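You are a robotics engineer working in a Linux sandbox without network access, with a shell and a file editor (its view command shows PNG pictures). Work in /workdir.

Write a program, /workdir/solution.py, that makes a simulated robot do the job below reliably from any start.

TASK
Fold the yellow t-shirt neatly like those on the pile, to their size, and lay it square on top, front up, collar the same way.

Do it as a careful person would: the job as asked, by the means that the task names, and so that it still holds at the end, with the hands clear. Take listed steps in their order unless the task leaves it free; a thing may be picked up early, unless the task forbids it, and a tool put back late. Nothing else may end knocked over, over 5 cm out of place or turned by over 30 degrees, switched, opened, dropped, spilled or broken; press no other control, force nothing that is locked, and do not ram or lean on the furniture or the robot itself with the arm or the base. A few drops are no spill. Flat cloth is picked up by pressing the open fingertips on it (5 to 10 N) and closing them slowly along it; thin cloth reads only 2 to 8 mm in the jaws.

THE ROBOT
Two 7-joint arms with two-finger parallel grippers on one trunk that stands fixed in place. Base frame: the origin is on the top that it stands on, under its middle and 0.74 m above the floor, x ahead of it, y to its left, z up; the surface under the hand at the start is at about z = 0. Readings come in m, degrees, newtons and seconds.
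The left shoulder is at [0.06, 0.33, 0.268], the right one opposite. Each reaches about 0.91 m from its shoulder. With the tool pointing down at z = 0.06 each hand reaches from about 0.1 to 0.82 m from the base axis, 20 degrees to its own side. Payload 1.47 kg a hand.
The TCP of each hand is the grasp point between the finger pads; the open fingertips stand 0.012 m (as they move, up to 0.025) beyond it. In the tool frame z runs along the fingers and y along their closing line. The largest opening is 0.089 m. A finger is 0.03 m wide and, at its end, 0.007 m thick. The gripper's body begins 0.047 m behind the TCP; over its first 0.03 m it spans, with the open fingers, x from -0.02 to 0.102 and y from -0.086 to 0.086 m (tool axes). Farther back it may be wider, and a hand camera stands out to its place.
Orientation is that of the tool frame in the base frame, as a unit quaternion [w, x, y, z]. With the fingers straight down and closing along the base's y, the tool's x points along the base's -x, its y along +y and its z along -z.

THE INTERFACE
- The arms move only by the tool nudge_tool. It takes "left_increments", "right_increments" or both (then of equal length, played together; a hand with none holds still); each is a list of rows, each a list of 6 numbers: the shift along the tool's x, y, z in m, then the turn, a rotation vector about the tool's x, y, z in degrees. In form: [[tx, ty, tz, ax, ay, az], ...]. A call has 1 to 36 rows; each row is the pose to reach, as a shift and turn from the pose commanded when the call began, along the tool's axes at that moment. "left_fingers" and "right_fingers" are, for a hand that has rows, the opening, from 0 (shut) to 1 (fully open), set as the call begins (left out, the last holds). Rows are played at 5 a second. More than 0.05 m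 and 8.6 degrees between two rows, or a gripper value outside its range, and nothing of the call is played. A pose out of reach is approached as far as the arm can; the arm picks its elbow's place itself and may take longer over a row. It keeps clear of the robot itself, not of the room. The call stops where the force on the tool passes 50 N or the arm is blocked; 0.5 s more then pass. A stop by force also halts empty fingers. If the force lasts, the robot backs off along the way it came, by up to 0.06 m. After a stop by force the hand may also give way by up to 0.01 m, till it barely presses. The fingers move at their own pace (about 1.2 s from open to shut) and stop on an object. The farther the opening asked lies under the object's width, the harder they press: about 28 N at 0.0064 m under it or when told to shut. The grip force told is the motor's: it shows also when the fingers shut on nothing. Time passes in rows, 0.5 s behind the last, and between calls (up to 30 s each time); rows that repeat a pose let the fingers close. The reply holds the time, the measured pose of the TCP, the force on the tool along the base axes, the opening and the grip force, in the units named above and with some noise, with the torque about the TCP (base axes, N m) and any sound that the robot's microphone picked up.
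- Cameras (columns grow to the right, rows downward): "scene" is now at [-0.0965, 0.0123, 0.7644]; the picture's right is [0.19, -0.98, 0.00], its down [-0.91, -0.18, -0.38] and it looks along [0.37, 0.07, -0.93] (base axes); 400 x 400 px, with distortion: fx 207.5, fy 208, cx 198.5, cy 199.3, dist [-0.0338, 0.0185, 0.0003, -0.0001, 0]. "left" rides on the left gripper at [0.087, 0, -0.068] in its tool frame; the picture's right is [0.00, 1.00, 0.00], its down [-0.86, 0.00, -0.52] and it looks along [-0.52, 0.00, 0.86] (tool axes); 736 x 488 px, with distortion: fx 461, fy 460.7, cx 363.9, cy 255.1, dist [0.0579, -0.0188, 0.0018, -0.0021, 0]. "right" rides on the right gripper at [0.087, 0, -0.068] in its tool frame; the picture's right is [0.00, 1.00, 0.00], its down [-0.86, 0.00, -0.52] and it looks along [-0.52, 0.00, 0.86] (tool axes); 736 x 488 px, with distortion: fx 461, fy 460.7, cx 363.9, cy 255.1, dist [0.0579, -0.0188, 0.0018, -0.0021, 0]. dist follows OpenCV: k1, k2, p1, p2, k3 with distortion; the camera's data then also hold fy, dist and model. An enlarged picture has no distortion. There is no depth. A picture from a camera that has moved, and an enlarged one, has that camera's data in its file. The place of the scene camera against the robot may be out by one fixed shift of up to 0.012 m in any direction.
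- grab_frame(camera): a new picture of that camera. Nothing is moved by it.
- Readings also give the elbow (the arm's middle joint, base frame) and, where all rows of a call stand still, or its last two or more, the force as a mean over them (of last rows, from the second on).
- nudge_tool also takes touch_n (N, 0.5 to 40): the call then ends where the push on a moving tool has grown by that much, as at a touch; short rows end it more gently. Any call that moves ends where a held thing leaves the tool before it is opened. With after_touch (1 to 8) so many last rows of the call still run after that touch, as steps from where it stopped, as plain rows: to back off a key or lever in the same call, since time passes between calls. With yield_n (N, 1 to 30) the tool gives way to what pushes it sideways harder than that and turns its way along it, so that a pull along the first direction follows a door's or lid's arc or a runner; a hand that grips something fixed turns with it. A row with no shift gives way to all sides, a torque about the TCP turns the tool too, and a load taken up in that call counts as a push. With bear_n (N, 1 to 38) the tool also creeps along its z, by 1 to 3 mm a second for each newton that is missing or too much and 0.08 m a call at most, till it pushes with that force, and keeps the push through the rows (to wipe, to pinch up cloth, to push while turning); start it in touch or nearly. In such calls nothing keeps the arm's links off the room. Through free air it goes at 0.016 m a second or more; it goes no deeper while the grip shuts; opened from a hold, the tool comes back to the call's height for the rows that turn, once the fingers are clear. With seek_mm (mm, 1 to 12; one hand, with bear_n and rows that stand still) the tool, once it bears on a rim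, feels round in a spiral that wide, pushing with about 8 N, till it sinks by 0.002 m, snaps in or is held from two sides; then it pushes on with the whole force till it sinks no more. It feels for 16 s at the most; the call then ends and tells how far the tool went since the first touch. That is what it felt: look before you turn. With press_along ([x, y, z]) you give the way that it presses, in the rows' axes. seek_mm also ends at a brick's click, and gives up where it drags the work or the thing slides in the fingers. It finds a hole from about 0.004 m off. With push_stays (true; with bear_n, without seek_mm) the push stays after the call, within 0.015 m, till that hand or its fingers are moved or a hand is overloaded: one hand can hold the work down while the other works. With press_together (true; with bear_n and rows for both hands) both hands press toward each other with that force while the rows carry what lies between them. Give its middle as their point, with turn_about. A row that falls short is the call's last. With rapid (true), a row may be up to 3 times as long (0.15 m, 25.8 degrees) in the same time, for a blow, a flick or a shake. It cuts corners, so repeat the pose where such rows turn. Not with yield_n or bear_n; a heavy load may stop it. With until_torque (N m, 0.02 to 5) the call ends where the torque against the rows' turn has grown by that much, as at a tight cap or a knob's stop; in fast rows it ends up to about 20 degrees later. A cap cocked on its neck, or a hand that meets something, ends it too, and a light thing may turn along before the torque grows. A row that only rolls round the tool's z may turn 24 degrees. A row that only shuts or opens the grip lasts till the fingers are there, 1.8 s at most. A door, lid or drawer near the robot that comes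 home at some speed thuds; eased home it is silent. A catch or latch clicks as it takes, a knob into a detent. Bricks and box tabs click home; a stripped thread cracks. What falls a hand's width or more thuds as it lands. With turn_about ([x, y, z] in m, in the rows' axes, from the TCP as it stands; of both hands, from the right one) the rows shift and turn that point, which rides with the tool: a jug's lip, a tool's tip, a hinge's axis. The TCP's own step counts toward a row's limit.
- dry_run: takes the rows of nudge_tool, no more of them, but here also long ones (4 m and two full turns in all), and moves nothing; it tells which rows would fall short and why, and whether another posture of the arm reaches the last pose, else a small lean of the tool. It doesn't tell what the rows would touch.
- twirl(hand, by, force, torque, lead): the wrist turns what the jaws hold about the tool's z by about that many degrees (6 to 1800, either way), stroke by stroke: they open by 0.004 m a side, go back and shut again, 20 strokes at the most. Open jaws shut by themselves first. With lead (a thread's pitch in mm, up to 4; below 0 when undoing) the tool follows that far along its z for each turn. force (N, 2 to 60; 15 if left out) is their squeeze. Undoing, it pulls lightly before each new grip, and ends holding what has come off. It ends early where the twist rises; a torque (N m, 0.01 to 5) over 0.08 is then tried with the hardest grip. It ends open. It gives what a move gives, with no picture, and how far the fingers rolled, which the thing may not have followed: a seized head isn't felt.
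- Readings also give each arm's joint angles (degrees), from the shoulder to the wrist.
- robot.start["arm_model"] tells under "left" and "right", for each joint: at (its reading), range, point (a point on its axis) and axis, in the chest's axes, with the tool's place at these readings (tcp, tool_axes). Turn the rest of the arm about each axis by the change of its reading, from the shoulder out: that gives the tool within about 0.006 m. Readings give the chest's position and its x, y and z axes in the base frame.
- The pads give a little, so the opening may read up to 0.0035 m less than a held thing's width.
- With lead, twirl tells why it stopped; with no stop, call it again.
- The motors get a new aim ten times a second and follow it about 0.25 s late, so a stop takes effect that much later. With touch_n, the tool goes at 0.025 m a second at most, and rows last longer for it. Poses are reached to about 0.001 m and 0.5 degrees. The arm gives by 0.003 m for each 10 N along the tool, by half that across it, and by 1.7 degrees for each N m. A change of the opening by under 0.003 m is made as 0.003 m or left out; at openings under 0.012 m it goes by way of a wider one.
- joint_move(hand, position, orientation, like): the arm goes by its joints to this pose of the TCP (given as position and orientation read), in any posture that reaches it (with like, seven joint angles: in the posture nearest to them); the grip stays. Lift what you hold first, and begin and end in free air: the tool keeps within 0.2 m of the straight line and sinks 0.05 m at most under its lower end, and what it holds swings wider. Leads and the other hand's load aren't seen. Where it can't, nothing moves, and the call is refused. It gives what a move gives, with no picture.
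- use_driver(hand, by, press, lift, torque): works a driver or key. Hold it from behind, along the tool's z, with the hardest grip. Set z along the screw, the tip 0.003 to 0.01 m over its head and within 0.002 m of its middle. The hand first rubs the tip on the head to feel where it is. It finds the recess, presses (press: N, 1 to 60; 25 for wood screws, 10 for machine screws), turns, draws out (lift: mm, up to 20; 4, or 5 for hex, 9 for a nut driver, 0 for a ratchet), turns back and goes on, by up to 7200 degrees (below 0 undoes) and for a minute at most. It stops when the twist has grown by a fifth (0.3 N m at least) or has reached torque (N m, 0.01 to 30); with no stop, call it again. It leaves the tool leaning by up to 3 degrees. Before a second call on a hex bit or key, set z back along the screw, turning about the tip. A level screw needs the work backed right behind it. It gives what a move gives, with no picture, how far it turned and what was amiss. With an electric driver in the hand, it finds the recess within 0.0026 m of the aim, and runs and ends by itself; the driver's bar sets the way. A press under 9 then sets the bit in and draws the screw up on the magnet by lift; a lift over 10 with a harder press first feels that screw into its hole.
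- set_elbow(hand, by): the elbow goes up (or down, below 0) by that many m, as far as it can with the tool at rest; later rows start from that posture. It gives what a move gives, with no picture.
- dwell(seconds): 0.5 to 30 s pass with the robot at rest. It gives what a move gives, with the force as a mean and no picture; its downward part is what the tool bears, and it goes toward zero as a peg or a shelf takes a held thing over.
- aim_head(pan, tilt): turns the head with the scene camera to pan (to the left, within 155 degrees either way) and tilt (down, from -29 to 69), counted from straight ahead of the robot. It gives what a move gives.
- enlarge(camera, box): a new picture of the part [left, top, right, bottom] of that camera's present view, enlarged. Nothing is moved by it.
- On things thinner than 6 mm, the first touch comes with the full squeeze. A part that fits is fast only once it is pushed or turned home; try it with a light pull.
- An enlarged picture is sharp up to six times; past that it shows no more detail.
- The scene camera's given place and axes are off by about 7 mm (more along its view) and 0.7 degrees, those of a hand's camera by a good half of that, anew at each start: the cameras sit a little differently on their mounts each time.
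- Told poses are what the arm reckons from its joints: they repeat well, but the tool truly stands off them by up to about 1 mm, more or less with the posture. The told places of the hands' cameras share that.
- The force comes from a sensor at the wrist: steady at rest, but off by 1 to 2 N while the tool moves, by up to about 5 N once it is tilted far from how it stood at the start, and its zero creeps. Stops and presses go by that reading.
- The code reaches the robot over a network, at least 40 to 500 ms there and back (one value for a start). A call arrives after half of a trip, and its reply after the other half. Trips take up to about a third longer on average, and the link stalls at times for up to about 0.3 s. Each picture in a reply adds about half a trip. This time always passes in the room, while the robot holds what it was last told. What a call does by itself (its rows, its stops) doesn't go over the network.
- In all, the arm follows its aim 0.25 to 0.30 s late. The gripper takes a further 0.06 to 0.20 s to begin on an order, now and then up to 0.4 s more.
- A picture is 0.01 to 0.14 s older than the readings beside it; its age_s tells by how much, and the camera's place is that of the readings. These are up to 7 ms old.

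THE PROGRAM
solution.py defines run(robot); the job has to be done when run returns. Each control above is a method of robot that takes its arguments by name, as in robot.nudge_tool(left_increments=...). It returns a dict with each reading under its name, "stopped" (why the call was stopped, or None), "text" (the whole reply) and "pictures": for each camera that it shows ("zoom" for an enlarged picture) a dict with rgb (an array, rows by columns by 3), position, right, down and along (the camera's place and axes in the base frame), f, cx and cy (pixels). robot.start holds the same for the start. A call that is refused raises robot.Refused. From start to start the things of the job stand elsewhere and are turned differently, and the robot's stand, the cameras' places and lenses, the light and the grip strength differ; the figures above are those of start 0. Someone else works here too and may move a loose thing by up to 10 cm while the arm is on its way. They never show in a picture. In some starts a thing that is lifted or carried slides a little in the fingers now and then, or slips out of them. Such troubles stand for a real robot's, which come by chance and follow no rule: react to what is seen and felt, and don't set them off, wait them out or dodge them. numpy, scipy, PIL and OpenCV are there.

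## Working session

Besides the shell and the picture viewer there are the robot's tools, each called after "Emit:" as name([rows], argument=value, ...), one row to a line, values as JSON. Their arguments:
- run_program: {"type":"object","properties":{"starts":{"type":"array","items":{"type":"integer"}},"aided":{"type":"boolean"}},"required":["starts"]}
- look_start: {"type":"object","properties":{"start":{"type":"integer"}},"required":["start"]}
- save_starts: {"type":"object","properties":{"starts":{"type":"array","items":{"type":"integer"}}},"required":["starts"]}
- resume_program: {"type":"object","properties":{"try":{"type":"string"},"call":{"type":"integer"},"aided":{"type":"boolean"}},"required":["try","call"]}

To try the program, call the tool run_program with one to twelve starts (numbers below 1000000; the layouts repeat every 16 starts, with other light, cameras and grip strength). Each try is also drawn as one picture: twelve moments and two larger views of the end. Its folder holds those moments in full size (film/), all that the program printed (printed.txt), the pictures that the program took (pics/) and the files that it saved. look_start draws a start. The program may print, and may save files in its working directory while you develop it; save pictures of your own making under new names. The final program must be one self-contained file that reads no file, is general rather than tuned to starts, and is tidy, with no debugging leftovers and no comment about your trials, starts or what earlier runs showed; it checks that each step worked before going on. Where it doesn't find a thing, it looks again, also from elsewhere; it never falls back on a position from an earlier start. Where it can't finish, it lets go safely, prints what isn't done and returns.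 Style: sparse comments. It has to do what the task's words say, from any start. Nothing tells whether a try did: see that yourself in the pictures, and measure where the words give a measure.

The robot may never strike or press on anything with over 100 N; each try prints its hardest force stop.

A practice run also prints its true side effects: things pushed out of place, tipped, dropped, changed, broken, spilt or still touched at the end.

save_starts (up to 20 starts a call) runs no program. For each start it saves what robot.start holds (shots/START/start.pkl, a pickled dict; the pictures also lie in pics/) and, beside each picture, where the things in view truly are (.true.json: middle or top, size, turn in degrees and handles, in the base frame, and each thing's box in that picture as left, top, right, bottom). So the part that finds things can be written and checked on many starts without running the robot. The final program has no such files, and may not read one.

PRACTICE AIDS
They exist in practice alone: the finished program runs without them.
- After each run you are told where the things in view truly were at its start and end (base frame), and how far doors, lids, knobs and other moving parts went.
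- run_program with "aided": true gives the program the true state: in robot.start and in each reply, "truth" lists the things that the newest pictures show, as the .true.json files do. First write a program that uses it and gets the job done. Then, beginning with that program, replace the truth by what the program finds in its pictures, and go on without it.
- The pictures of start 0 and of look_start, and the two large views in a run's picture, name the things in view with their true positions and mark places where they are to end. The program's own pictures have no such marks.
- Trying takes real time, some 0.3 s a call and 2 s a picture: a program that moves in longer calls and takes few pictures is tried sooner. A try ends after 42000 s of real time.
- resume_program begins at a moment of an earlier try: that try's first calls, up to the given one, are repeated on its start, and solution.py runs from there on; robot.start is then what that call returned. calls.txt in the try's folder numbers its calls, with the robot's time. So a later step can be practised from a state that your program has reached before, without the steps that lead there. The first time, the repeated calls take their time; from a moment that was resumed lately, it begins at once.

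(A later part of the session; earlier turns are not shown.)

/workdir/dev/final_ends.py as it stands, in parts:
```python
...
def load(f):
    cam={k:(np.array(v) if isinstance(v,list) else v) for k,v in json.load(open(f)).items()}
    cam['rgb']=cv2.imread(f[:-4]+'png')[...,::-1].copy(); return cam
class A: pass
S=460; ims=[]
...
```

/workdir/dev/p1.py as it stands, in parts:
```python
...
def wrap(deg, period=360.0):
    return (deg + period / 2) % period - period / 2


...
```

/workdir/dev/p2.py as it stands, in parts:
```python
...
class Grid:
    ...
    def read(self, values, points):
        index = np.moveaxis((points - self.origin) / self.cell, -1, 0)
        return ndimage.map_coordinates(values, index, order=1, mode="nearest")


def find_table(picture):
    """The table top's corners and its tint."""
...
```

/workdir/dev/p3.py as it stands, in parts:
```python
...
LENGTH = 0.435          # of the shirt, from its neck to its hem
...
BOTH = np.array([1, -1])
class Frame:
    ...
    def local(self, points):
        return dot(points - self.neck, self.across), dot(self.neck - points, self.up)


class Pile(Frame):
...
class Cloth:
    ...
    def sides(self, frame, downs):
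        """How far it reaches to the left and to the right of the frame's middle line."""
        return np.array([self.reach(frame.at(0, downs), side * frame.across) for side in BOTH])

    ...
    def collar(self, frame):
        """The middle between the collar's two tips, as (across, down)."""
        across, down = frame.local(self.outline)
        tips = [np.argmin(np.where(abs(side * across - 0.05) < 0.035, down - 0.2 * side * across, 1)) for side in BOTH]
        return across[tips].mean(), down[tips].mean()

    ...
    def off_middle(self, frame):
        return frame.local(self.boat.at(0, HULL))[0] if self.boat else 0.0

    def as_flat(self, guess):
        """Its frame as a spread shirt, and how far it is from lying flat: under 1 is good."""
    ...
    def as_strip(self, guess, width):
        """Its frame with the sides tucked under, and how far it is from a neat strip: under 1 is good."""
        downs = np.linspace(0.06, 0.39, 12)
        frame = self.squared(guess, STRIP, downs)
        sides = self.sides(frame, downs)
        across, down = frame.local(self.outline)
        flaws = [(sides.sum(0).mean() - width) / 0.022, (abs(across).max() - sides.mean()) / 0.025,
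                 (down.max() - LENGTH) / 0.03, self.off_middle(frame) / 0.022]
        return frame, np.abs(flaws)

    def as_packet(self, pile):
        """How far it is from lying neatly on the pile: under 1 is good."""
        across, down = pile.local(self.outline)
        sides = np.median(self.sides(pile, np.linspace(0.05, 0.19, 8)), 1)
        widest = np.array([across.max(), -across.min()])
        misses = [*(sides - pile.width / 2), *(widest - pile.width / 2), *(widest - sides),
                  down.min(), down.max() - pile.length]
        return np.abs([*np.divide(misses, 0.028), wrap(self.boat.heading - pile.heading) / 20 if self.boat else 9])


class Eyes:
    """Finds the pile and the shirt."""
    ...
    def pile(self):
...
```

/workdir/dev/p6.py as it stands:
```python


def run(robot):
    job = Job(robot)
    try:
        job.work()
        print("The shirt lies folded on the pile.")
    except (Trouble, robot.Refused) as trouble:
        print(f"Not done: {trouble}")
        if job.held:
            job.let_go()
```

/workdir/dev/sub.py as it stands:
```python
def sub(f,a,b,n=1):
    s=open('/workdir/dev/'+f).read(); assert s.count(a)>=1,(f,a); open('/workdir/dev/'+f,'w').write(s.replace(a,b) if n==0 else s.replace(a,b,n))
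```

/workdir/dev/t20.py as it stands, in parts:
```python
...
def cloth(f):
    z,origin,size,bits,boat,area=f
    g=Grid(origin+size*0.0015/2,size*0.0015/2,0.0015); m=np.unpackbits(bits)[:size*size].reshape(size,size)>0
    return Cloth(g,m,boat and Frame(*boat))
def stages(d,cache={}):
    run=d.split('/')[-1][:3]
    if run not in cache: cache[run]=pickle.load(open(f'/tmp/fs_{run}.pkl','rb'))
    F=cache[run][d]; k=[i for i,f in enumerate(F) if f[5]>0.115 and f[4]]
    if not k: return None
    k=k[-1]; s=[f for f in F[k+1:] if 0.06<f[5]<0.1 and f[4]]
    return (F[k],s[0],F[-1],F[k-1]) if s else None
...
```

View /tmp/m1.png

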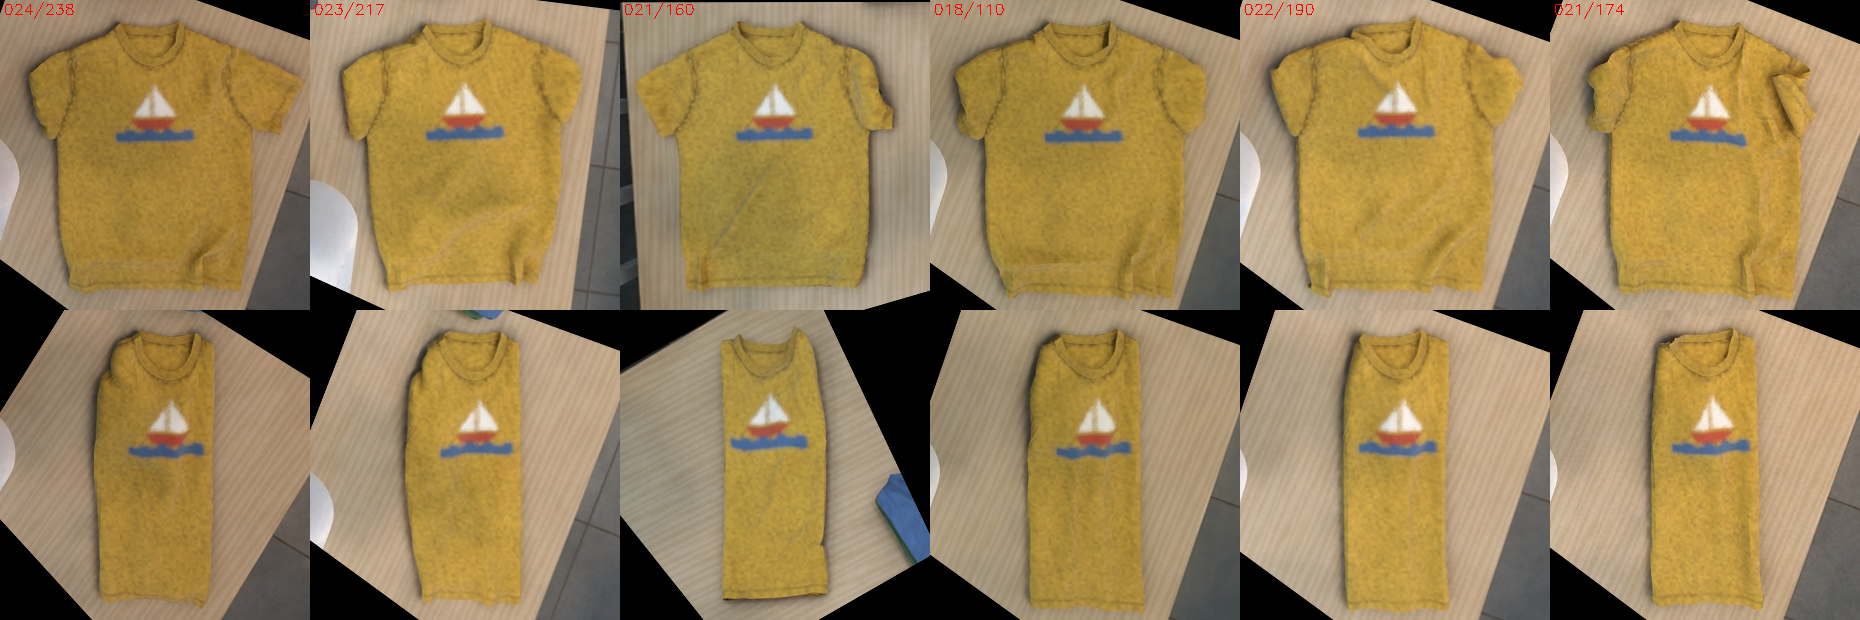

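```bash
cd /workdir; cat > dev/t22.py <<'E'
"""t22.py RUNS: sleeve reach of the flat shirt against the strip's corner, free and held side"""
import sys
args=sys.argv[1:]; __name__='x'
exec(open('/workdir/dev/t20.py').read())
rows=[]
for run in args:
  for d in sorted(glob.glob('/workdir/runs/'+run+'_*')):
    st=stages(d)
    if not st: continue
    c,s=cloth(st[0]),cloth(st[1]); g,b=s.as_strip(s.boat,0.171); f=c.as_flat(c.boat)[0]
    w=s.sides(g,np.linspace(0.06,0.39,12)); corner=s.sides(g,np.array([0.035,0.045])).mean(1)-np.median(w,1)
    a,dn=f.local(c.outline); top=dn<0.22
    sl=np.array([a[top].max(),-a[top].min()])
    pa,pd=f.local(c.points); ar=np.array([((sd*pa>0.16)&(pd<0.22)).sum() for sd in BOTH])*c.grid.cell**2*1e4
    n=int(d.split('start')[1])
    rows.append((run,n,n%16,1000*corner,1000*sl,ar,1000*s.off_middle(g),1000*w.sum(0).mean(),1000*w.sum(0).max(),1000*s.collar(g)[0]))
pickle.dump(rows,open('/tmp/t22.pkl','wb'))
for r in sorted(rows,key=lambda r:(r[2],r[3].min())): print('%s/%d L%d'%r[:3],'corner',r[3],'sleeve',r[4].round(),'area',r[5].round(),'boat %.0f width %.0f max %.0f collar %.0f'%r[6:])
E
python3 dev/t22.py 016 017 018 020 021 022 023 024
```

```text
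021/160 L0 corner [  4. -18.] sleeve [226. 191.] area [57. 18.] boat 12 width 163 max 171 collar 14
020/144 L0 corner [ 4.5 -8. ] sleeve [232. 195.] area [59. 28.] boat 2 width 166 max 170 collar 4
024/224 L0 corner [ 0. -6.] sleeve [200. 168.] area [39.  6.] boat 0 width 168 max 172 collar 0
017/48 L0 corner [15.5 -4. ] sleeve [192. 196.] area [36. 23.] boat 20 width 173 max 183 collar 29
018/112 L0 corner [-2.5 -2. ] sleeve [207. 190.] area [44. 19.] boat 3 width 174 max 182 collar 3
020/145 L1 corner [-8.  7.] sleeve [199. 196.] area [33. 35.] boat -6 width 163 max 168 collar -7
023/209 L1 corner [-7.   1.5] sleeve [200. 191.] area [28. 29.] boat -3 width 169 max 174 collar 2
021/161 L1 corner [-6.5 -0.5] sleeve [202. 196.] area [32. 36.] boat -0 width 171 max 176 collar 1
016/33 L1 corner [-5.5  2.5] sleeve [191. 230.] area [30. 52.] boat -7 width 165 max 171 collar 9
022/177 L1 corner [-4.5  6. ] sleeve [193. 215.] area [35. 38.] boat -10 width 158 max 160 collar -5
024/225 L1 corner [-2.5 -0.5] sleeve [199. 203.] area [30. 32.] boat -7 width 172 max 175 collar 1
018/114 L2 corner [ 2.  -5.5] sleeve [197. 188.] area [29. 26.] boat -3 width 169 max 172 collar 10
024/226 L2 corner [-5.  -0.5] sleeve [203. 238.] area [37. 65.] boat -4 width 174 max 176 collar 12
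021/162 L2 corner [-3.5 -0.5] sleeve [194. 205.] area [31. 29.] boat -4 width 162 max 168 collar 0
016/34 L2 corner [ 0. -0.] sleeve [194. 194.] area [41. 32.] boat -9 width 172 max 174 collar -10
022/179 L3 corner [-8.5  8. ] sleeve [202. 211.] area [39. 31.] boat -14 width 160 max 164 collar -4
020/147 L3 corner [-4.5  0. ] sleeve [186. 205.] area [22. 27.] boat 11 width 174 max 188 collar 3
024/227 L3 corner [-3.  1.] sleeve [207. 194.] area [46. 39.] boat -7 width 179 max 183 collar -5
021/163 L3 corner [-2.5 -2.5] sleeve [204. 198.] area [41. 39.] boat 4 width 163 max 171 collar 2
017/51 L3 corner [0.  3.5] sleeve [196. 186.] area [29. 23.] boat -7 width 162 max 168 collar 6
021/164 L4 corner [-3.  -1.5] sleeve [186. 196.] area [27. 34.] boat 2 width 168 max 172 collar 2
017/52 L4 corner [-2.5  0. ] sleeve [193. 199.] area [37. 38.] boat -13 width 172 max 176 collar -6
023/212 L4 corner [-2. -2.] sleeve [200. 209.] area [28. 46.] boat -6 width 168 max 173 collar 1
023/213 L5 corner [-8.5 -2. ] sleeve [196. 189.] area [36. 30.] boat -5 width 165 max 170 collar 8
021/165 L5 corner [-6.5  2.5] sleeve [197. 196.] area [36. 33.] boat -10 width 160 max 162 collar -3
020/149 L5 corner [ 5. -6.] sleeve [185. 189.] area [15. 10.] boat -9 width 167 max 169 collar 6
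017/53 L5 corner [-2.5  0. ] sleeve [193. 174.] area [32.  6.] boat -2 width 162 max 166 collar 14
018/101 L5 corner [-1. -1.] sleeve [194. 202.] area [25. 36.] boat 0 width 168 max 173 collar 9
016/70 L6 corner [-14.   -0.5] sleeve [214. 197.] area [46. 31.] boat -7 width 171 max 175 collar 3
023/214 L6 corner [-9.5  1.5] sleeve [213. 206.] area [61. 36.] boat -9 width 174 max 176 collar -10
017/86 L6 corner [-8.5  3.5] sleeve [236. 182.] area [66. 16.] boat -6 width 172 max 176 collar -5
018/102 L6 corner [-7.   2.5] sleeve [216. 208.] area [58. 32.] boat -8 width 165 max 167 collar -8
021/166 L6 corner [-6.  -0.5] sleeve [203. 188.] area [44. 20.] boat -10 width 164 max 167 collar -3
020/150 L6 corner [-5.  4.] sleeve [201. 187.] area [37. 19.] boat -2 width 159 max 162 collar -2
016/54 L6 corner [-3.5  3. ] sleeve [214. 201.] area [67. 32.] boat -1 width 173 max 176 collar 3
024/230 L6 corner [-1. -2.] sleeve [207. 187.] area [52. 17.] boat -14 width 173 max 178 collar -7
016/55 L7 corner [ 2.  -8.5] sleeve [216. 204.] area [49. 36.] boat 6 width 174 max 177 collar 5
017/71 L7 corner [ 4. -8.] sleeve [214. 211.] area [60. 45.] boat 13 width 170 max 174 collar 13
018/103 L7 corner [ 1.5 -8. ] sleeve [202. 231.] area [46. 55.] boat 9 width 174 max 182 collar 8
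020/151 L7 corner [ 1.5 -3. ] sleeve [205. 229.] area [47. 63.] boat 1 width 170 max 172 collar 10
023/215 L7 corner [-1.5 -2.5] sleeve [208. 213.] area [47. 40.] boat -4 width 172 max 182 collar 1
024/231 L7 corner [ 0. -2.] sleeve [202. 189.] area [46. 21.] boat 0 width 175 max 183 collar 1
022/183 L7 corner [-1.5  2.5] sleeve [208. 208.] area [48. 32.] boat -1 width 167 max 169 collar 0
020/152 L8 corner [-6. -5.] sleeve [192. 215.] area [11. 55.] boat -7 width 175 max 186 collar -6
022/184 L8 corner [-5.5  7. ] sleeve [200. 210.] area [41. 40.] boat -20 width 168 max 170 collar -7
021/168 L8 corner [-3.   2.5] sleeve [202. 196.] area [36. 24.] boat -8 width 167 max 170 collar -3
016/40 L8 corner [-1.5 -2. ] sleeve [192. 218.] area [25. 47.] boat -10 width 173 max 180 collar 0
018/104 L8 corner [-1. -2.] sleeve [203. 191.] area [37. 36.] boat -7 width 178 max 189 collar -3
023/216 L8 corner [-1.5  1.5] sleeve [197. 189.] area [28. 18.] boat -7 width 171 max 175 collar -3
017/56 L8 corner [-0.5  7. ] sleeve [194. 204.] area [32. 39.] boat -7 width 172 max 176 collar -1
024/232 L8 corner [1.  0.5] sleeve [198. 199.] area [33. 28.] boat -6 width 177 max 181 collar 5
023/217 L9 corner [-26.   -2.5] sleeve [198. 189.] area [42. 22.] boat -19 width 180 max 191 collar -15
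020/153 L9 corner [-8.5 12.5] sleeve [198. 193.] area [35. 35.] boat -13 width 160 max 164 collar -11
024/233 L9 corner [-7.5  3. ] sleeve [207. 204.] area [38. 35.] boat -14 width 172 max 175 collar -4
018/105 L9 corner [-4.5 -2. ] sleeve [208. 203.] area [41. 40.] boat -8 width 172 max 178 collar 5
022/201 L9 corner [ 2.  -2.5] sleeve [197. 201.] area [41. 41.] boat 2 width 163 max 166 collar 6
021/169 L9 corner [-1.5  1. ] sleeve [200. 197.] area [30. 35.] boat -3 width 169 max 174 collar -1
016/41 L9 corner [-1. -1.] sleeve [202. 213.] area [34. 50.] boat -3 width 175 max 179 collar 5
022/185 L9 corner [1.5 5.5] sleeve [208. 204.] area [44. 41.] boat -11 width 167 max 173 collar -1
023/218 L10 corner [-9.  3.] sleeve [212. 195.] area [43. 31.] boat -4 width 168 max 171 collar 1
020/154 L10 corner [-4.5 -4. ] sleeve [218. 213.] area [48. 39.] boat -7 width 167 max 174 collar 3
016/42 L10 corner [-2.5 -1. ] sleeve [196. 205.] area [26. 43.] boat 6 width 172 max 178 collar -3
022/186 L10 corner [-1.5  5.5] sleeve [200. 208.] area [22. 44.] boat 0 width 161 max 165 collar -4
021/171 L11 corner [-12.5   6. ] sleeve [202. 215.] area [36. 58.] boat -10 width 169 max 172 collar -7
017/59 L11 corner [-11.5  14. ] sleeve [193. 187.] area [26. 23.] boat -9 width 168 max 177 collar 2
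016/43 L11 corner [-9.5  3.5] sleeve [203. 208.] area [40. 35.] boat -8 width 174 max 178 collar 1
023/219 L11 corner [ 2. -4.] sleeve [190. 212.] area [24. 45.] boat 2 width 165 max 171 collar 10
018/107 L11 corner [-3.   8.5] sleeve [199. 202.] area [28. 38.] boat 1 width 166 max 170 collar -5
016/44 L12 corner [-7. -1.] sleeve [192. 196.] area [25. 31.] boat -1 width 173 max 181 collar 6
017/60 L12 corner [-4.5  0. ] sleeve [195. 212.] area [29. 49.] boat -7 width 173 max 176 collar -9
024/236 L12 corner [-2.5 -3. ] sleeve [193. 184.] area [26. 25.] boat -0 width 169 max 176 collar 10
023/220 L12 corner [-2.5 -2.5] sleeve [190. 221.] area [22. 49.] boat 1 width 171 max 179 collar 2
018/108 L12 corner [2.  0.5] sleeve [196. 198.] area [33. 36.] boat -7 width 172 max 177 collar -5
020/156 L12 corner [4.  1.5] sleeve [212. 190.] area [37. 28.] boat -5 width 164 max 167 collar 0
022/188 L12 corner [5. 3.] sleeve [192. 197.] area [28. 39.] boat -3 width 158 max 163 collar 2
018/109 L13 corner [ 3. -8.] sleeve [224. 206.] area [65. 29.] boat -1 width 169 max 171 collar 4
024/237 L13 corner [ 4.5 -8. ] sleeve [215. 170.] area [62.  7.] boat -4 width 171 max 174 collar 0
020/157 L13 corner [-2.5 -6. ] sleeve [169. 175.] area [ 4. 10.] boat -1 width 170 max 183 collar 8
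017/61 L13 corner [ 1. -4.] sleeve [212. 205.] area [51. 20.] boat 6 width 175 max 184 collar 4
022/189 L13 corner [1.5 0. ] sleeve [212. 200.] area [57. 28.] boat -2 width 163 max 169 collar 3
024/238 L14 corner [-23.5   3. ] sleeve [204. 239.] area [43. 66.] boat -19 width 186 max 192 collar -22
018/110 L14 corner [-15.   -2.5] sleeve [210. 197.] area [56. 37.] boat -16 width 181 max 185 collar -8
022/190 L14 corner [-13.5   5.5] sleeve [200. 207.] area [36. 36.] boat -7 width 166 max 169 collar 5
021/174 L14 corner [-10.5  -5. ] sleeve [190. 179.] area [26.  8.] boat -11 width 174 max 177 collar -7
022/206 L14 corner [-9.   5.5] sleeve [185. 222.] area [28. 49.] boat -9 width 166 max 173 collar -3
016/46 L14 corner [-8.  4.] sleeve [191. 190.] area [32. 23.] boat -9 width 173 max 175 collar 2
020/158 L14 corner [-6.5 -5.5] sleeve [202. 188.] area [38. 17.] boat -3 width 161 max 174 collar 14
017/62 L14 corner [-2.  -3.5] sleeve [195. 207.] area [31. 35.] boat -7 width 178 max 181 collar 17
023/222 L14 corner [ 0. -1.] sleeve [195. 195.] area [39. 25.] boat -7 width 169 max 174 collar -0
021/175 L15 corner [-5. -3.] sleeve [196. 199.] area [32. 34.] boat 9 width 167 max 172 collar 15
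016/63 L15 corner [ 1.5 -4.5] sleeve [219. 213.] area [51. 33.] boat 13 width 163 max 176 collar 7
023/223 L15 corner [ 6.5 -4.5] sleeve [197. 221.] area [41. 46.] boat 12 width 169 max 170 collar 4
018/111 L15 corner [-0.5 -2. ] sleeve [209. 216.] area [53. 33.] boat 7 width 173 max 176 collar -4
024/239 L15 corner [ 0.  -0.5] sleeve [210. 202.] area [48. 27.] boat 3 width 175 max 179 collar -2
017/79 L15 corner [0. 1.] sleeve [199. 225.] area [39. 41.] boat 5 width 168 max 173 collar -5
022/207 L15 corner [10.  0.] sleeve [204. 223.] area [43. 47.] boat 6 width 160 max 170 collar 3
```

```bash
cd /workdir; cat > dev/t23.py <<'E'
"""t23.py RUNS: cache packets and piles of final views in /tmp/pk_RUN.pkl"""
import sys
exec(open('/workdir/dev/final_ends.py').read().split('S=460')[0])
import pickle
num=lambda f:int(f.split('/')[-1].split('_')[0])
for run in sys.argv[1:]:
  out={}
  for d in sorted(glob.glob('/workdir/runs/'+run+'_*')):
    scenes=sorted(glob.glob(d+'/pics/*_scene.json')); zooms=sorted(glob.glob(d+'/pics/*_zoom.json'))
    a=A(); a.table,wood=find_table(load(scenes[-1])); e=Eyes(a,wood); P=None
    for z in zooms[-2::-1]:
        e.scene=load([s for s in scenes if num(s)<num(z)][-1]); cam=load(z); e.zoom=lambda pts:cam
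        try:
            P=e.pile()
            if abs(P.width-0.189)<0.007 and abs(P.length-0.229)<0.008: break
        except Exception as x: pass
    e.scene=load(scenes[-1]); cam=load(zooms[-1]); e.zoom=lambda pts:cam
    c=e.cloth(0.06)
    out[d]=((zooms[-1],c.grid.origin,c.grid.size,np.packbits(c.mask),None if not c.boat else (c.boat.neck,c.boat.heading),c.area),(P.neck,P.heading,P.width,P.length))
  pickle.dump(out,open(f'/tmp/pk_{run}.pkl','wb'))
E
for r in 021 022 024; do python3 dev/t23.py $r & done; wait
cat > dev/t24.py <<'E'
import sys
args=sys.argv[1:]; __name__='x'
exec(open('/workdir/dev/t20.py').read())
for run in args:
  for d,(f,p) in pickle.load(open(f'/tmp/pk_{run}.pkl','rb')).items():
    c=cloth(f); P=Pile(*p); across,down=P.local(c.outline); S=c.sides(P,np.linspace(0.05,0.19,8)); s=np.median(S,1); wd=np.array([across.max(),-across.min()])
    mid=(s[0]-s[1])/2
    print(d[-3:],'stick',(100*(wd-s)).round(1),'beyond',(100*(wd-P.width/2)).round(1),'dW med %.1f max %.1f box %.1f dL %.1f'%tuple(100*np.array([s.sum()-P.width,S.sum(0).max()-P.width,np.ptp(across)-P.width,np.ptp(down)-P.length])),'boat %.1f collar %.1f'%(100*(c.off_middle(P)-mid),100*(c.collar(P)[0]-mid)),'turn %.0f'%wrap(c.boat.heading-P.heading),'flaw %.2f'%c.as_packet(P).max())
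E
python3 dev/t24.py 021 022 024
```

```text
160 stick [1.  0.1] beyond [ 0.6 -0.3] dW med -0.8 max -0.0 box 0.3 dL 0.3 boat 0.3 collar 0.9 turn 1 flaw 0.38
161 stick [0.2 0.4] beyond [0.7 0.6] dW med 0.7 max 1.2 box 1.3 dL 1.1 boat -0.7 collar -0.5 turn -4 flaw 0.25
162 stick [0.5 0.5] beyond [0.3 0.1] dW med -0.6 max 0.1 box 0.4 dL 1.2 boat -0.9 collar 0.5 turn 2 flaw 0.25
163 stick [1.  0.2] beyond [ 0.7 -1.3] dW med -1.8 max -1.0 box -0.6 dL 1.8 boat 0.5 collar 0.9 turn -7 flaw 0.51
164 stick [0.4 0.6] beyond [0.7 0.1] dW med -0.2 max 0.7 box 0.8 dL 1.5 boat 0.1 collar 1.9 turn 1 flaw 0.31
165 stick [0.6 0.8] beyond [0.3 1.3] dW med 0.3 max 1.5 box 1.6 dL 1.9 boat -0.6 collar 1.3 turn 5 flaw 0.45
166 stick [0.2 1. ] beyond [-0.7  1.4] dW med -0.5 max 0.0 box 0.7 dL 0.5 boat -1.5 collar 0.3 turn -7 flaw 0.49
168 stick [0.3 1. ] beyond [0.9 0.8] dW med 0.5 max 1.5 box 1.7 dL 1.5 boat -1.2 collar -0.1 turn -3 flaw 0.34
169 stick [0.7 0.7] beyond [1.6 0.6] dW med 0.7 max 2.1 box 2.2 dL 1.5 boat -0.6 collar -0.4 turn 1 flaw 0.57
171 stick [0.3 0.9] beyond [0.3 1.4] dW med 0.5 max 1.8 box 1.7 dL 1.4 boat -0.2 collar -1.0 turn -9 flaw 0.51
174 stick [0.4 0.6] beyond [0.6 0.9] dW med 0.4 max 1.4 box 1.5 dL 1.5 boat 0.3 collar 0.5 turn 2 flaw 0.47
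175 stick [0.7 1. ] beyond [-0.1  1.1] dW med -0.7 max 0.9 box 1.0 dL 1.5 boat 0.6 collar 1.4 turn -0 flaw 0.51
177 stick [1.4 0.3] beyond [0.9 0.3] dW med -0.5 max 1.0 box 1.2 dL 0.8 boat -0.8 collar -0.7 turn 1 flaw 0.50
179 stick [0.4 1.3] beyond [-0.   1.6] dW med -0.1 max 1.6 box 1.6 dL 2.5 boat -0.6 collar 0.5 turn 1 flaw 0.57
183 stick [1.2 0.2] beyond [ 1.4 -0.2] dW med -0.1 max 0.4 box 1.3 dL 1.6 boat -1.2 collar 1.2 turn -1 flaw 0.51
184 stick [0.8 0.8] beyond [0.3 0.5] dW med -0.9 max 0.6 box 0.8 dL 1.4 boat -1.8 collar 0.4 turn 8 flaw 0.40
185 stick [0.5 0.2] beyond [0.3 0. ] dW med -0.5 max 0.4 box 0.3 dL 1.3 boat -0.6 collar 0.8 turn 1 flaw 0.39
186 stick [0.5 0.5] beyond [ 0.1 -0.3] dW med -1.2 max -0.1 box -0.2 dL 2.8 boat -0.1 collar 0.6 turn 1 flaw 0.62
188 stick [2.  0.8] beyond [2.2 0. ] dW med -0.6 max 1.9 box 2.3 dL 1.5 boat -0.6 collar -0.4 turn -3 flaw 0.80
189 stick [ 0.7 -0. ] beyond [ 0.7 -0.2] dW med -0.2 max 0.4 box 0.5 dL 1.2 boat -1.3 collar 0.4 turn 4 flaw 0.48
190 stick [0.5 0.8] beyond [0.  1.2] dW med -0.1 max 1.2 box 1.3 dL 1.7 boat 0.8 collar 1.1 turn 4 flaw 0.58
201 stick [1.4 0.9] beyond [2.  0.3] dW med 0.1 max 2.2 box 2.3 dL 1.6 boat 0.7 collar 1.3 turn 2 flaw 0.72
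206 stick [0.2 0.6] beyond [-0.5  0.6] dW med -0.8 max -0.2 box 0.1 dL 1.2 boat 0.2 collar -0.1 turn 2 flaw 0.28
207 stick [0.8 0.3] beyond [ 0.6 -0.5] dW med -1.0 max -0.1 box 0.1 dL 1.1 boat -0.4 collar 1.1 turn 3 flaw 0.43
224 stick [0.5 0.1] beyond [-0.1 -0.1] dW med -0.9 max -0.3 box -0.3 dL 0.4 boat -0.7 collar 0.2 turn -3 flaw 0.35
225 stick [0.6 0.3] beyond [1.2 0.3] dW med 0.6 max 1.5 box 1.5 dL 0.7 boat -0.6 collar -1.1 turn -12 flaw 0.59
226 stick [0.6 0.3] beyond [ 0.2 -0.1] dW med -0.8 max -0.3 box 0.1 dL 0.9 boat -1.0 collar 1.4 turn 0 flaw 0.22
227 stick [1.1 0.4] beyond [0.9 0.8] dW med 0.2 max 1.6 box 1.7 dL 1.6 boat -0.3 collar -1.2 turn -6 flaw 0.40
230 stick [0.7 0.4] beyond [1.3 0.6] dW med 0.7 max 2.0 box 1.9 dL 1.0 boat -2.0 collar 0.2 turn -2 flaw 0.47
231 stick [0.4 0.2] beyond [0.9 0.1] dW med 0.4 max 1.0 box 1.0 dL 0.8 boat -2.3 collar 0.6 turn -1 flaw 0.34
232 stick [1.6 0.5] beyond [2.2 0.5] dW med 0.7 max 2.0 box 2.7 dL 0.9 boat -0.6 collar 0.2 turn 2 flaw 0.80
233 stick [0.5 0.8] beyond [0.7 0.7] dW med 0.2 max 1.4 box 1.4 dL 1.4 boat -0.7 collar 0.3 turn 0 flaw 0.47
236 stick [0.4 0.4] beyond [0.1 0.1] dW med -0.7 max 0.0 box 0.2 dL 1.6 boat 0.3 collar 1.1 turn 0 flaw 0.33
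237 stick [0.5 0.2] beyond [-0.   0.4] dW med -0.3 max 0.2 box 0.4 dL 0.8 boat -1.0 collar -0.3 turn -3 flaw 0.32
238 stick [1.2 0.6] beyond [1.4 2. ] dW med 1.6 max 3.1 box 3.5 dL 2.0 boat -1.4 collar -2.5 turn -4 flaw 0.72
239 stick [0.5 0.3] beyond [-0.2  0.1] dW med -1.0 max -0.3 box -0.2 dL 1.2 boat -1.0 collar 0.8 turn 5 flaw 0.27
```

```bash
cd /workdir/dev; python3 - <<'E'
from sub import sub
sub('p3.py','''        flaws = [(sides.sum(0).mean() - width) / 0.022, (abs(across).max() - sides.mean()) / 0.025,
                 (down.max() - LENGTH) / 0.03, self.off_middle(frame) / 0.022]
''','''        shoulders = self.sides(frame, 0.04) - np.median(sides, 1)
        flaws = [(sides.sum(0).mean() - width) / 0.022, (abs(across).max() - sides.mean()) / 0.025,
                 abs(shoulders).max() / 0.02, (down.max() - LENGTH) / 0.03, self.off_middle(frame) / 0.022]
''')
sub('p3.py','''        """How far it is from lying neatly on the pile: under 1 is good."""
''','''        """How far it is from lying neatly on the pile: under 1 is good. Its flanks show, and add a little to its size."""
''')
sub('p3.py','''        misses = [*(sides - pile.width / 2), *(widest - pile.width / 2), *(widest - sides),
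                  down.min(), down.max() - pile.length]
        return np.abs([*np.divide(misses, 0.028), wrap(self.boat.heading - pile.heading) / 20 if self.boat else 9])
''','''        edges = np.array([*(sides - pile.width / 2), *(widest - pile.width / 2), down.min(), down.max() - pile.length])
        sizes = np.array([np.ptp(across) - pile.width, np.ptp(down) - pile.length])
        collar = self.collar(pile)[0] - (sides[0] - sides[1]) / 2
        turn = wrap(self.boat.heading - pile.heading) if self.boat else 180
        return np.abs([*edges / 0.025, *sizes / 0.03, *(widest - sides) / 0.018, collar / 0.025, turn / 20])
''')
E
cd /workdir; python3 dev/t24.py 021 022 024 | awk '{print $1,$NF}' | tr '\n' ';'; echo
cat > dev/t25.py <<'E'
import sys
args=sys.argv[1:]; __name__='x'
exec(open('/workdir/dev/t20.py').read())
R=[]
for run in args:
  for d in sorted(glob.glob('/workdir/runs/'+run+'_*')):
    st=stages(d)
    if st: s=cloth(st[1]); R.append((s.as_strip(s.boat,0.171)[1],d[-12:]))
for b,d in sorted(R,key=lambda r:-r[0].max())[:12]: print(d,b)
E
python3 dev/t25.py 016 017 018 020 021 022 023 024; cat dev/build.sh dev/mockall.sh; cat dev/e20.py | head -30
```

```text
160 0.56;161 0.42;162 0.40;163 0.61;164 0.75;165 0.64;166 0.55;168 0.58;169 0.73;171 0.57;174 0.53;175 0.57;177 0.78;179 0.84;183 0.68;184 0.47;185 0.44;186 0.92;188 1.12;189 0.54;190 0.65;201 0.80;206 0.41;207 0.48;224 0.39;225 0.59;226 0.54;227 0.62;230 0.63;231 0.38;232 0.90;233 0.52;236 0.52;237 0.36;238 1.15;239 0.41;
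023_start217 [0.42 0.3  1.25 0.28 0.86]
024_start238 [0.67 0.27 1.17 0.34 0.85]
/017_start48 [0.08 0.62 0.83 0.31 0.92]
021_start161 [0.   0.09 0.28 0.9  0.02]
021_start160 [0.34 0.22 0.9  0.06 0.56]
022_start184 [0.14 0.29 0.35 0.32 0.9 ]
018_start110 [0.45 0.2  0.8  0.62 0.71]
020_start152 [0.17 0.37 0.3  0.73 0.33]
/017_start59 [0.14 0.49 0.72 0.22 0.41]
024_start227 [0.36 0.08 0.12 0.68 0.3 ]
/017_start60 [0.1  0.21 0.2  0.68 0.31]
022_start190 [0.24 0.18 0.67 0.6  0.32]
cd /workdir/dev; (cat p1.py p2.py p3.py p4.py p5.py p6.py dbg.py $1; echo "GHOST = False") > ../solution.py; python3 -c "import ast;ast.parse(open('/workdir/solution.py').read())"
cd /workdir/dev; (python3 mock.py $1 0 1 2 3 4 5 6 7 > /tmp/a.txt 2>&1 &  python3 mock.py $1 8 9 10 11 12 13 14 15 > /tmp/b.txt 2>&1; wait); cat /tmp/a.txt /tmp/b.txt | cut -c1-330


_look, _next, _run = Job.look, Job.next_step, run
def look(w, height):
    name, frame = getattr(w, "_last", None), getattr(w, "_frame", None)
    if time.time() - _T0 > 15000: raise Trouble("experiment out of time")
    if GHOST and name:
        g = Grid(frame.at(0, 0.2), 0.4, 0.0015)
        shape = {"spread": np.array([(.21, .19), (.15, .435), (-.15, .435), (-.21, .19)]), "tuck": STRIP, "stack": np.minimum(STRIP, 0.23)}.get(name, SHIRT)
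        if name == "by_shoulders" and w._narrow: shape = SHIRT * (0.75, 1)
        return Cloth(g, g.draw(frame.at(*shape.T)), frame)
    cloth = (w.mock_look() if GHOST else _look(w, height))
    keep(w, TAGS.get(name, "start" if name is None else name), w.eyes.shirt, cloth, pile=(w.pile.neck, w.pile.heading, w.pile.width, w.pile.length), frame=None if frame is None else (frame.neck, frame.heading))
    if name == "stack": log("FLAWS packet", _packet(cloth, w.pile)); end(w)
    elif cloth.boat and name: log("FLAWS flat", cloth.as_flat(cloth.boat)[1], "strip", cloth.as_strip(cloth.boat, w.pile.width - SWELL)[1])
    return cloth
Job.look = look
_packet = Cloth.as_packet
def traced(name):
    f = getattr(Job, name)
    def step(w, *a):
        log("STEP", name); w._narrow = getattr(w, "_last", None) in ("tuck", "stack"); w._now = name
        try:
            frame = f(w, *a)
        except Exception as e:
            log("TROUBLE", name, repr(e)); w._last = "failed " + name; raise
        w._last, w._frame = name, frame
        DATA.setdefault('frames', []).append((name, frame.neck, frame.heading))
        return frame
    step.__name__ = name
```

```bash
cd /workdir/dev; cat log.py > e21.py; bash mockall.sh e21.py | tail -30 | cut -c1-200; cat p1.py p2.py p3.py p4.py p5.py p6.py > ../solution.py; cp ../solution.py old/final_e21.py; mkdir -p old/e21; cp p?.py old/e21/; cd ..; python3 -c "import solution"; diff dev/old/final_e20.py solution.py; awk 'length>135' solution.py
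```

```text
   WORST lean 55 left 59
   LEANS |z0.02 o -14 -12 b 0 0 y 0 0|z0.31 o -25 -23 b -4 -2 y 0 0|z0.31 o -25 -23 b -24 -11 y 1 -1|z0.31 o -25 -23 b -31 -1 y 1 0|z0.22 o -26 -23 b -47 0 y 0 0|z0.06 o -17 -15 b 0 0 y 0 0|z0.06 o -1
The shirt lies folded on the pile.
13 sim 132 cpu 33
   STEP spread   PLAN cost 0.274 [ 0.21   0.154  0.    48.734  0.216] {'left': -90, 'right': -90} [ 0.66 -0.16] 0.0 1.0 crowd 0.005 cpu 1.8
   STEP by_hem   PLAN cost 0.264 [ 0.467 -0.16   0.     0.     0.236] {'left': 0, 'right': 0} [0.48 0.36] 90.0 -1.0 crowd 0.005 cpu 2.1
   STEP tuck   PLAN cost 0.210 [0.558 0.188 0.    0.109 0.372] {'left': -90, 'right': 90} [0.5 0.1] 60.0 1.0 crowd 0.004 cpu 2.5
   PLAN cost 0.215 [0.402 0.188 0.    0.108 0.373] {'left': -90, 'right': 90} [ 0.42 -0.04] -120.0 -1.0 crowd 0.004 cpu 2.6
   STEP stack   PLAN cost 0.192 [  0.462   0.055   0.    -29.955   0.13 ] {'left': 90, 'right': -90} [ 0.173 -0.158] 180.0 -1.0 crowd 0.000 cpu 0.0
   WORST lean 34 left 5
   LEANS |z0.02 o 0 0 b 0 0 y 0 0|z0.31 o -11 -11 b 0 0 y 0 0|z0.22 o -11 -10 b 0 -1 y 0 0|z0.14 o -6 -6 b 0 -12 y 0 0|z0.06 o -3 -2 b 0 -20 y 0 0|z0.06 o -3 -2 b 0 -20 y 0 0
The shirt lies folded on the pile.
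14 sim 136 cpu 28
   STEP spread   PLAN cost 0.011 [ 0.29  -0.156  0.    32.801  0.204] {'left': -90, 'right': -89} [ 0.28 -0.32] -170.0 -1.0 crowd 0.000 cpu 0.9
   STEP by_hem   PLAN cost 0.392 [ 0.471 -0.287  0.     9.549  0.236] {'left': 0, 'right': 0} [ 0.46 -0.44] -70.0 1.0 crowd 0.005 cpu 1.8
      FAULTS [0.026 0.    0.    0.    0.    0.    0.    0.    0.   ] {'l': [0.57, -0.4, 0.02, -70.0, 32.81, -48.27], 'r': [0.35, -0.48, 0.02, -70.0, -0.14, 0.01]} #25 {} rows=8 t=61.1 real=270 
   STEP tuck   PLAN cost 0.277 [ 0.328 -0.306  0.    20.178  0.372] {'left': -89, 'right': 90} [ 0.34 -0.3 ] -160.0 -1.0 crowd 0.001 cpu 1.9
   PLAN cost 0.223 [ 0.475 -0.253  0.    20.178  0.374] {'left': -90, 'right': 90} [ 0.48 -0.2 ] 30.0 1.0 crowd 0.012 cpu 1.9
   STEP stack   PLAN cost 0.158 [  0.435  -0.237   0.    -60.045   0.13 ] {'left': 89, 'right': -89} [0.354 0.113] 23.0 1.0 crowd 0.000 cpu 0.0
   WORST lean 58 left 28
   LEANS |z0.02 o 0 0 b 0 0 y 0 0|z0.31 o -10 -10 b 0 -14 y 0 0|z0.31 o -10 -10 b 0 -11 y 0 0|z0.31 o 0 -10 b -33 0 y -16 0|z0.22 o -2 -10 b -29 0 y -9 0|z0.15 o -2 -6 b -14 0 y -4 0|z0.06 o -2 -3 b 0
The shirt lies folded on the pile.
15 sim 129 cpu 32
   STEP spread   PLAN cost 0.146 [ 0.292  0.257  0.    30.812  0.214] {'left': 90, 'right': 90} [0.62 0.3 ] -10.0 1.0 crowd 0.001 cpu 1.9
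   STEP by_hem   PLAN cost 0.244 [ 0.43   0.333  0.    -9.832  0.236] {'left': 0, 'right': 0} [0.44 0.46] 100.0 -1.0 crowd 0.005 cpu 1.9
   STEP tuck   PLAN cost 0.173 [0.546 0.305 0.    9.821 0.373] {'left': -90, 'right': 90} [0.56 0.12] 30.0 1.0 crowd 0.004 cpu 2.7
   PLAN cost 0.190 [0.392 0.278 0.    9.821 0.372] {'left': -90, 'right': 90} [0.42 0.08] -150.0 -1.0 crowd 0.003 cpu 2.6
   STEP stack   PLAN cost 0.161 [  0.504   0.1     0.    -59.844   0.13 ] {'left': 89, 'right': 90} [ 0.18  -0.072] 196.0 -1.0 crowd 0.000 cpu 0.0
   WORST lean 25 left 44
   LEANS |z0.02 o -14 -11 b 0 0 y 0 0|z0.31 o -25 -22 b 0 0 y 0 0|z0.22 o -25 -22 b 0 0 y 0 0|z0.06 o -17 -14 b 0 -4 y -13 0|z0.06 o -17 -14 b 0 -4 y -13 0
564a565
>         shoulders = self.sides(frame, 0.04) - np.median(sides, 1)
566c567
<                  (down.max() - LENGTH) / 0.03, self.off_middle(frame) / 0.022]
---
>                  abs(shoulders).max() / 0.02, (down.max() - LENGTH) / 0.03, self.off_middle(frame) / 0.022]
570c571
<         """How far it is from lying neatly on the pile: under 1 is good."""
---
>         """How far it is from lying neatly on the pile: under 1 is good. Its flanks show, and add a little to its size."""
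574,576c575,579
<         misses = [*(sides - pile.width / 2), *(widest - pile.width / 2), *(widest - sides),
<                   down.min(), down.max() - pile.length]
<         return np.abs([*np.divide(misses, 0.028), wrap(self.boat.heading - pile.heading) / 20 if self.boat else 9])
---
>         edges = np.array([*(sides - pile.width / 2), *(widest - pile.width / 2), down.min(), down.max() - pile.length])
>         sizes = np.array([np.ptp(across) - pile.width, np.ptp(down) - pile.length])
>         collar = self.collar(pile)[0] - (sides[0] - sides[1]) / 2
>         turn = wrap(self.boat.heading - pile.heading) if self.boat else 180
>         return np.abs([*edges / 0.025, *sizes / 0.03, *(widest - sides) / 0.018, collar / 0.025, turn / 20])
```

```bash
cd /workdir; cmp solution.py dev/old/final_e21.py && echo "solution = final_e21"; ls runs | tail -3; grep -c "lies folded" /tmp/a.txt /tmp/b.txt; grep -ci "crash\|Traceback\|Not done" /tmp/a.txt /tmp/b.txt
```

```text
solution = final_e21
024_start237
024_start238
024_start239
/tmp/a.txt:8
/tmp/b.txt:8
/tmp/a.txt:0
/tmp/b.txt:0
```

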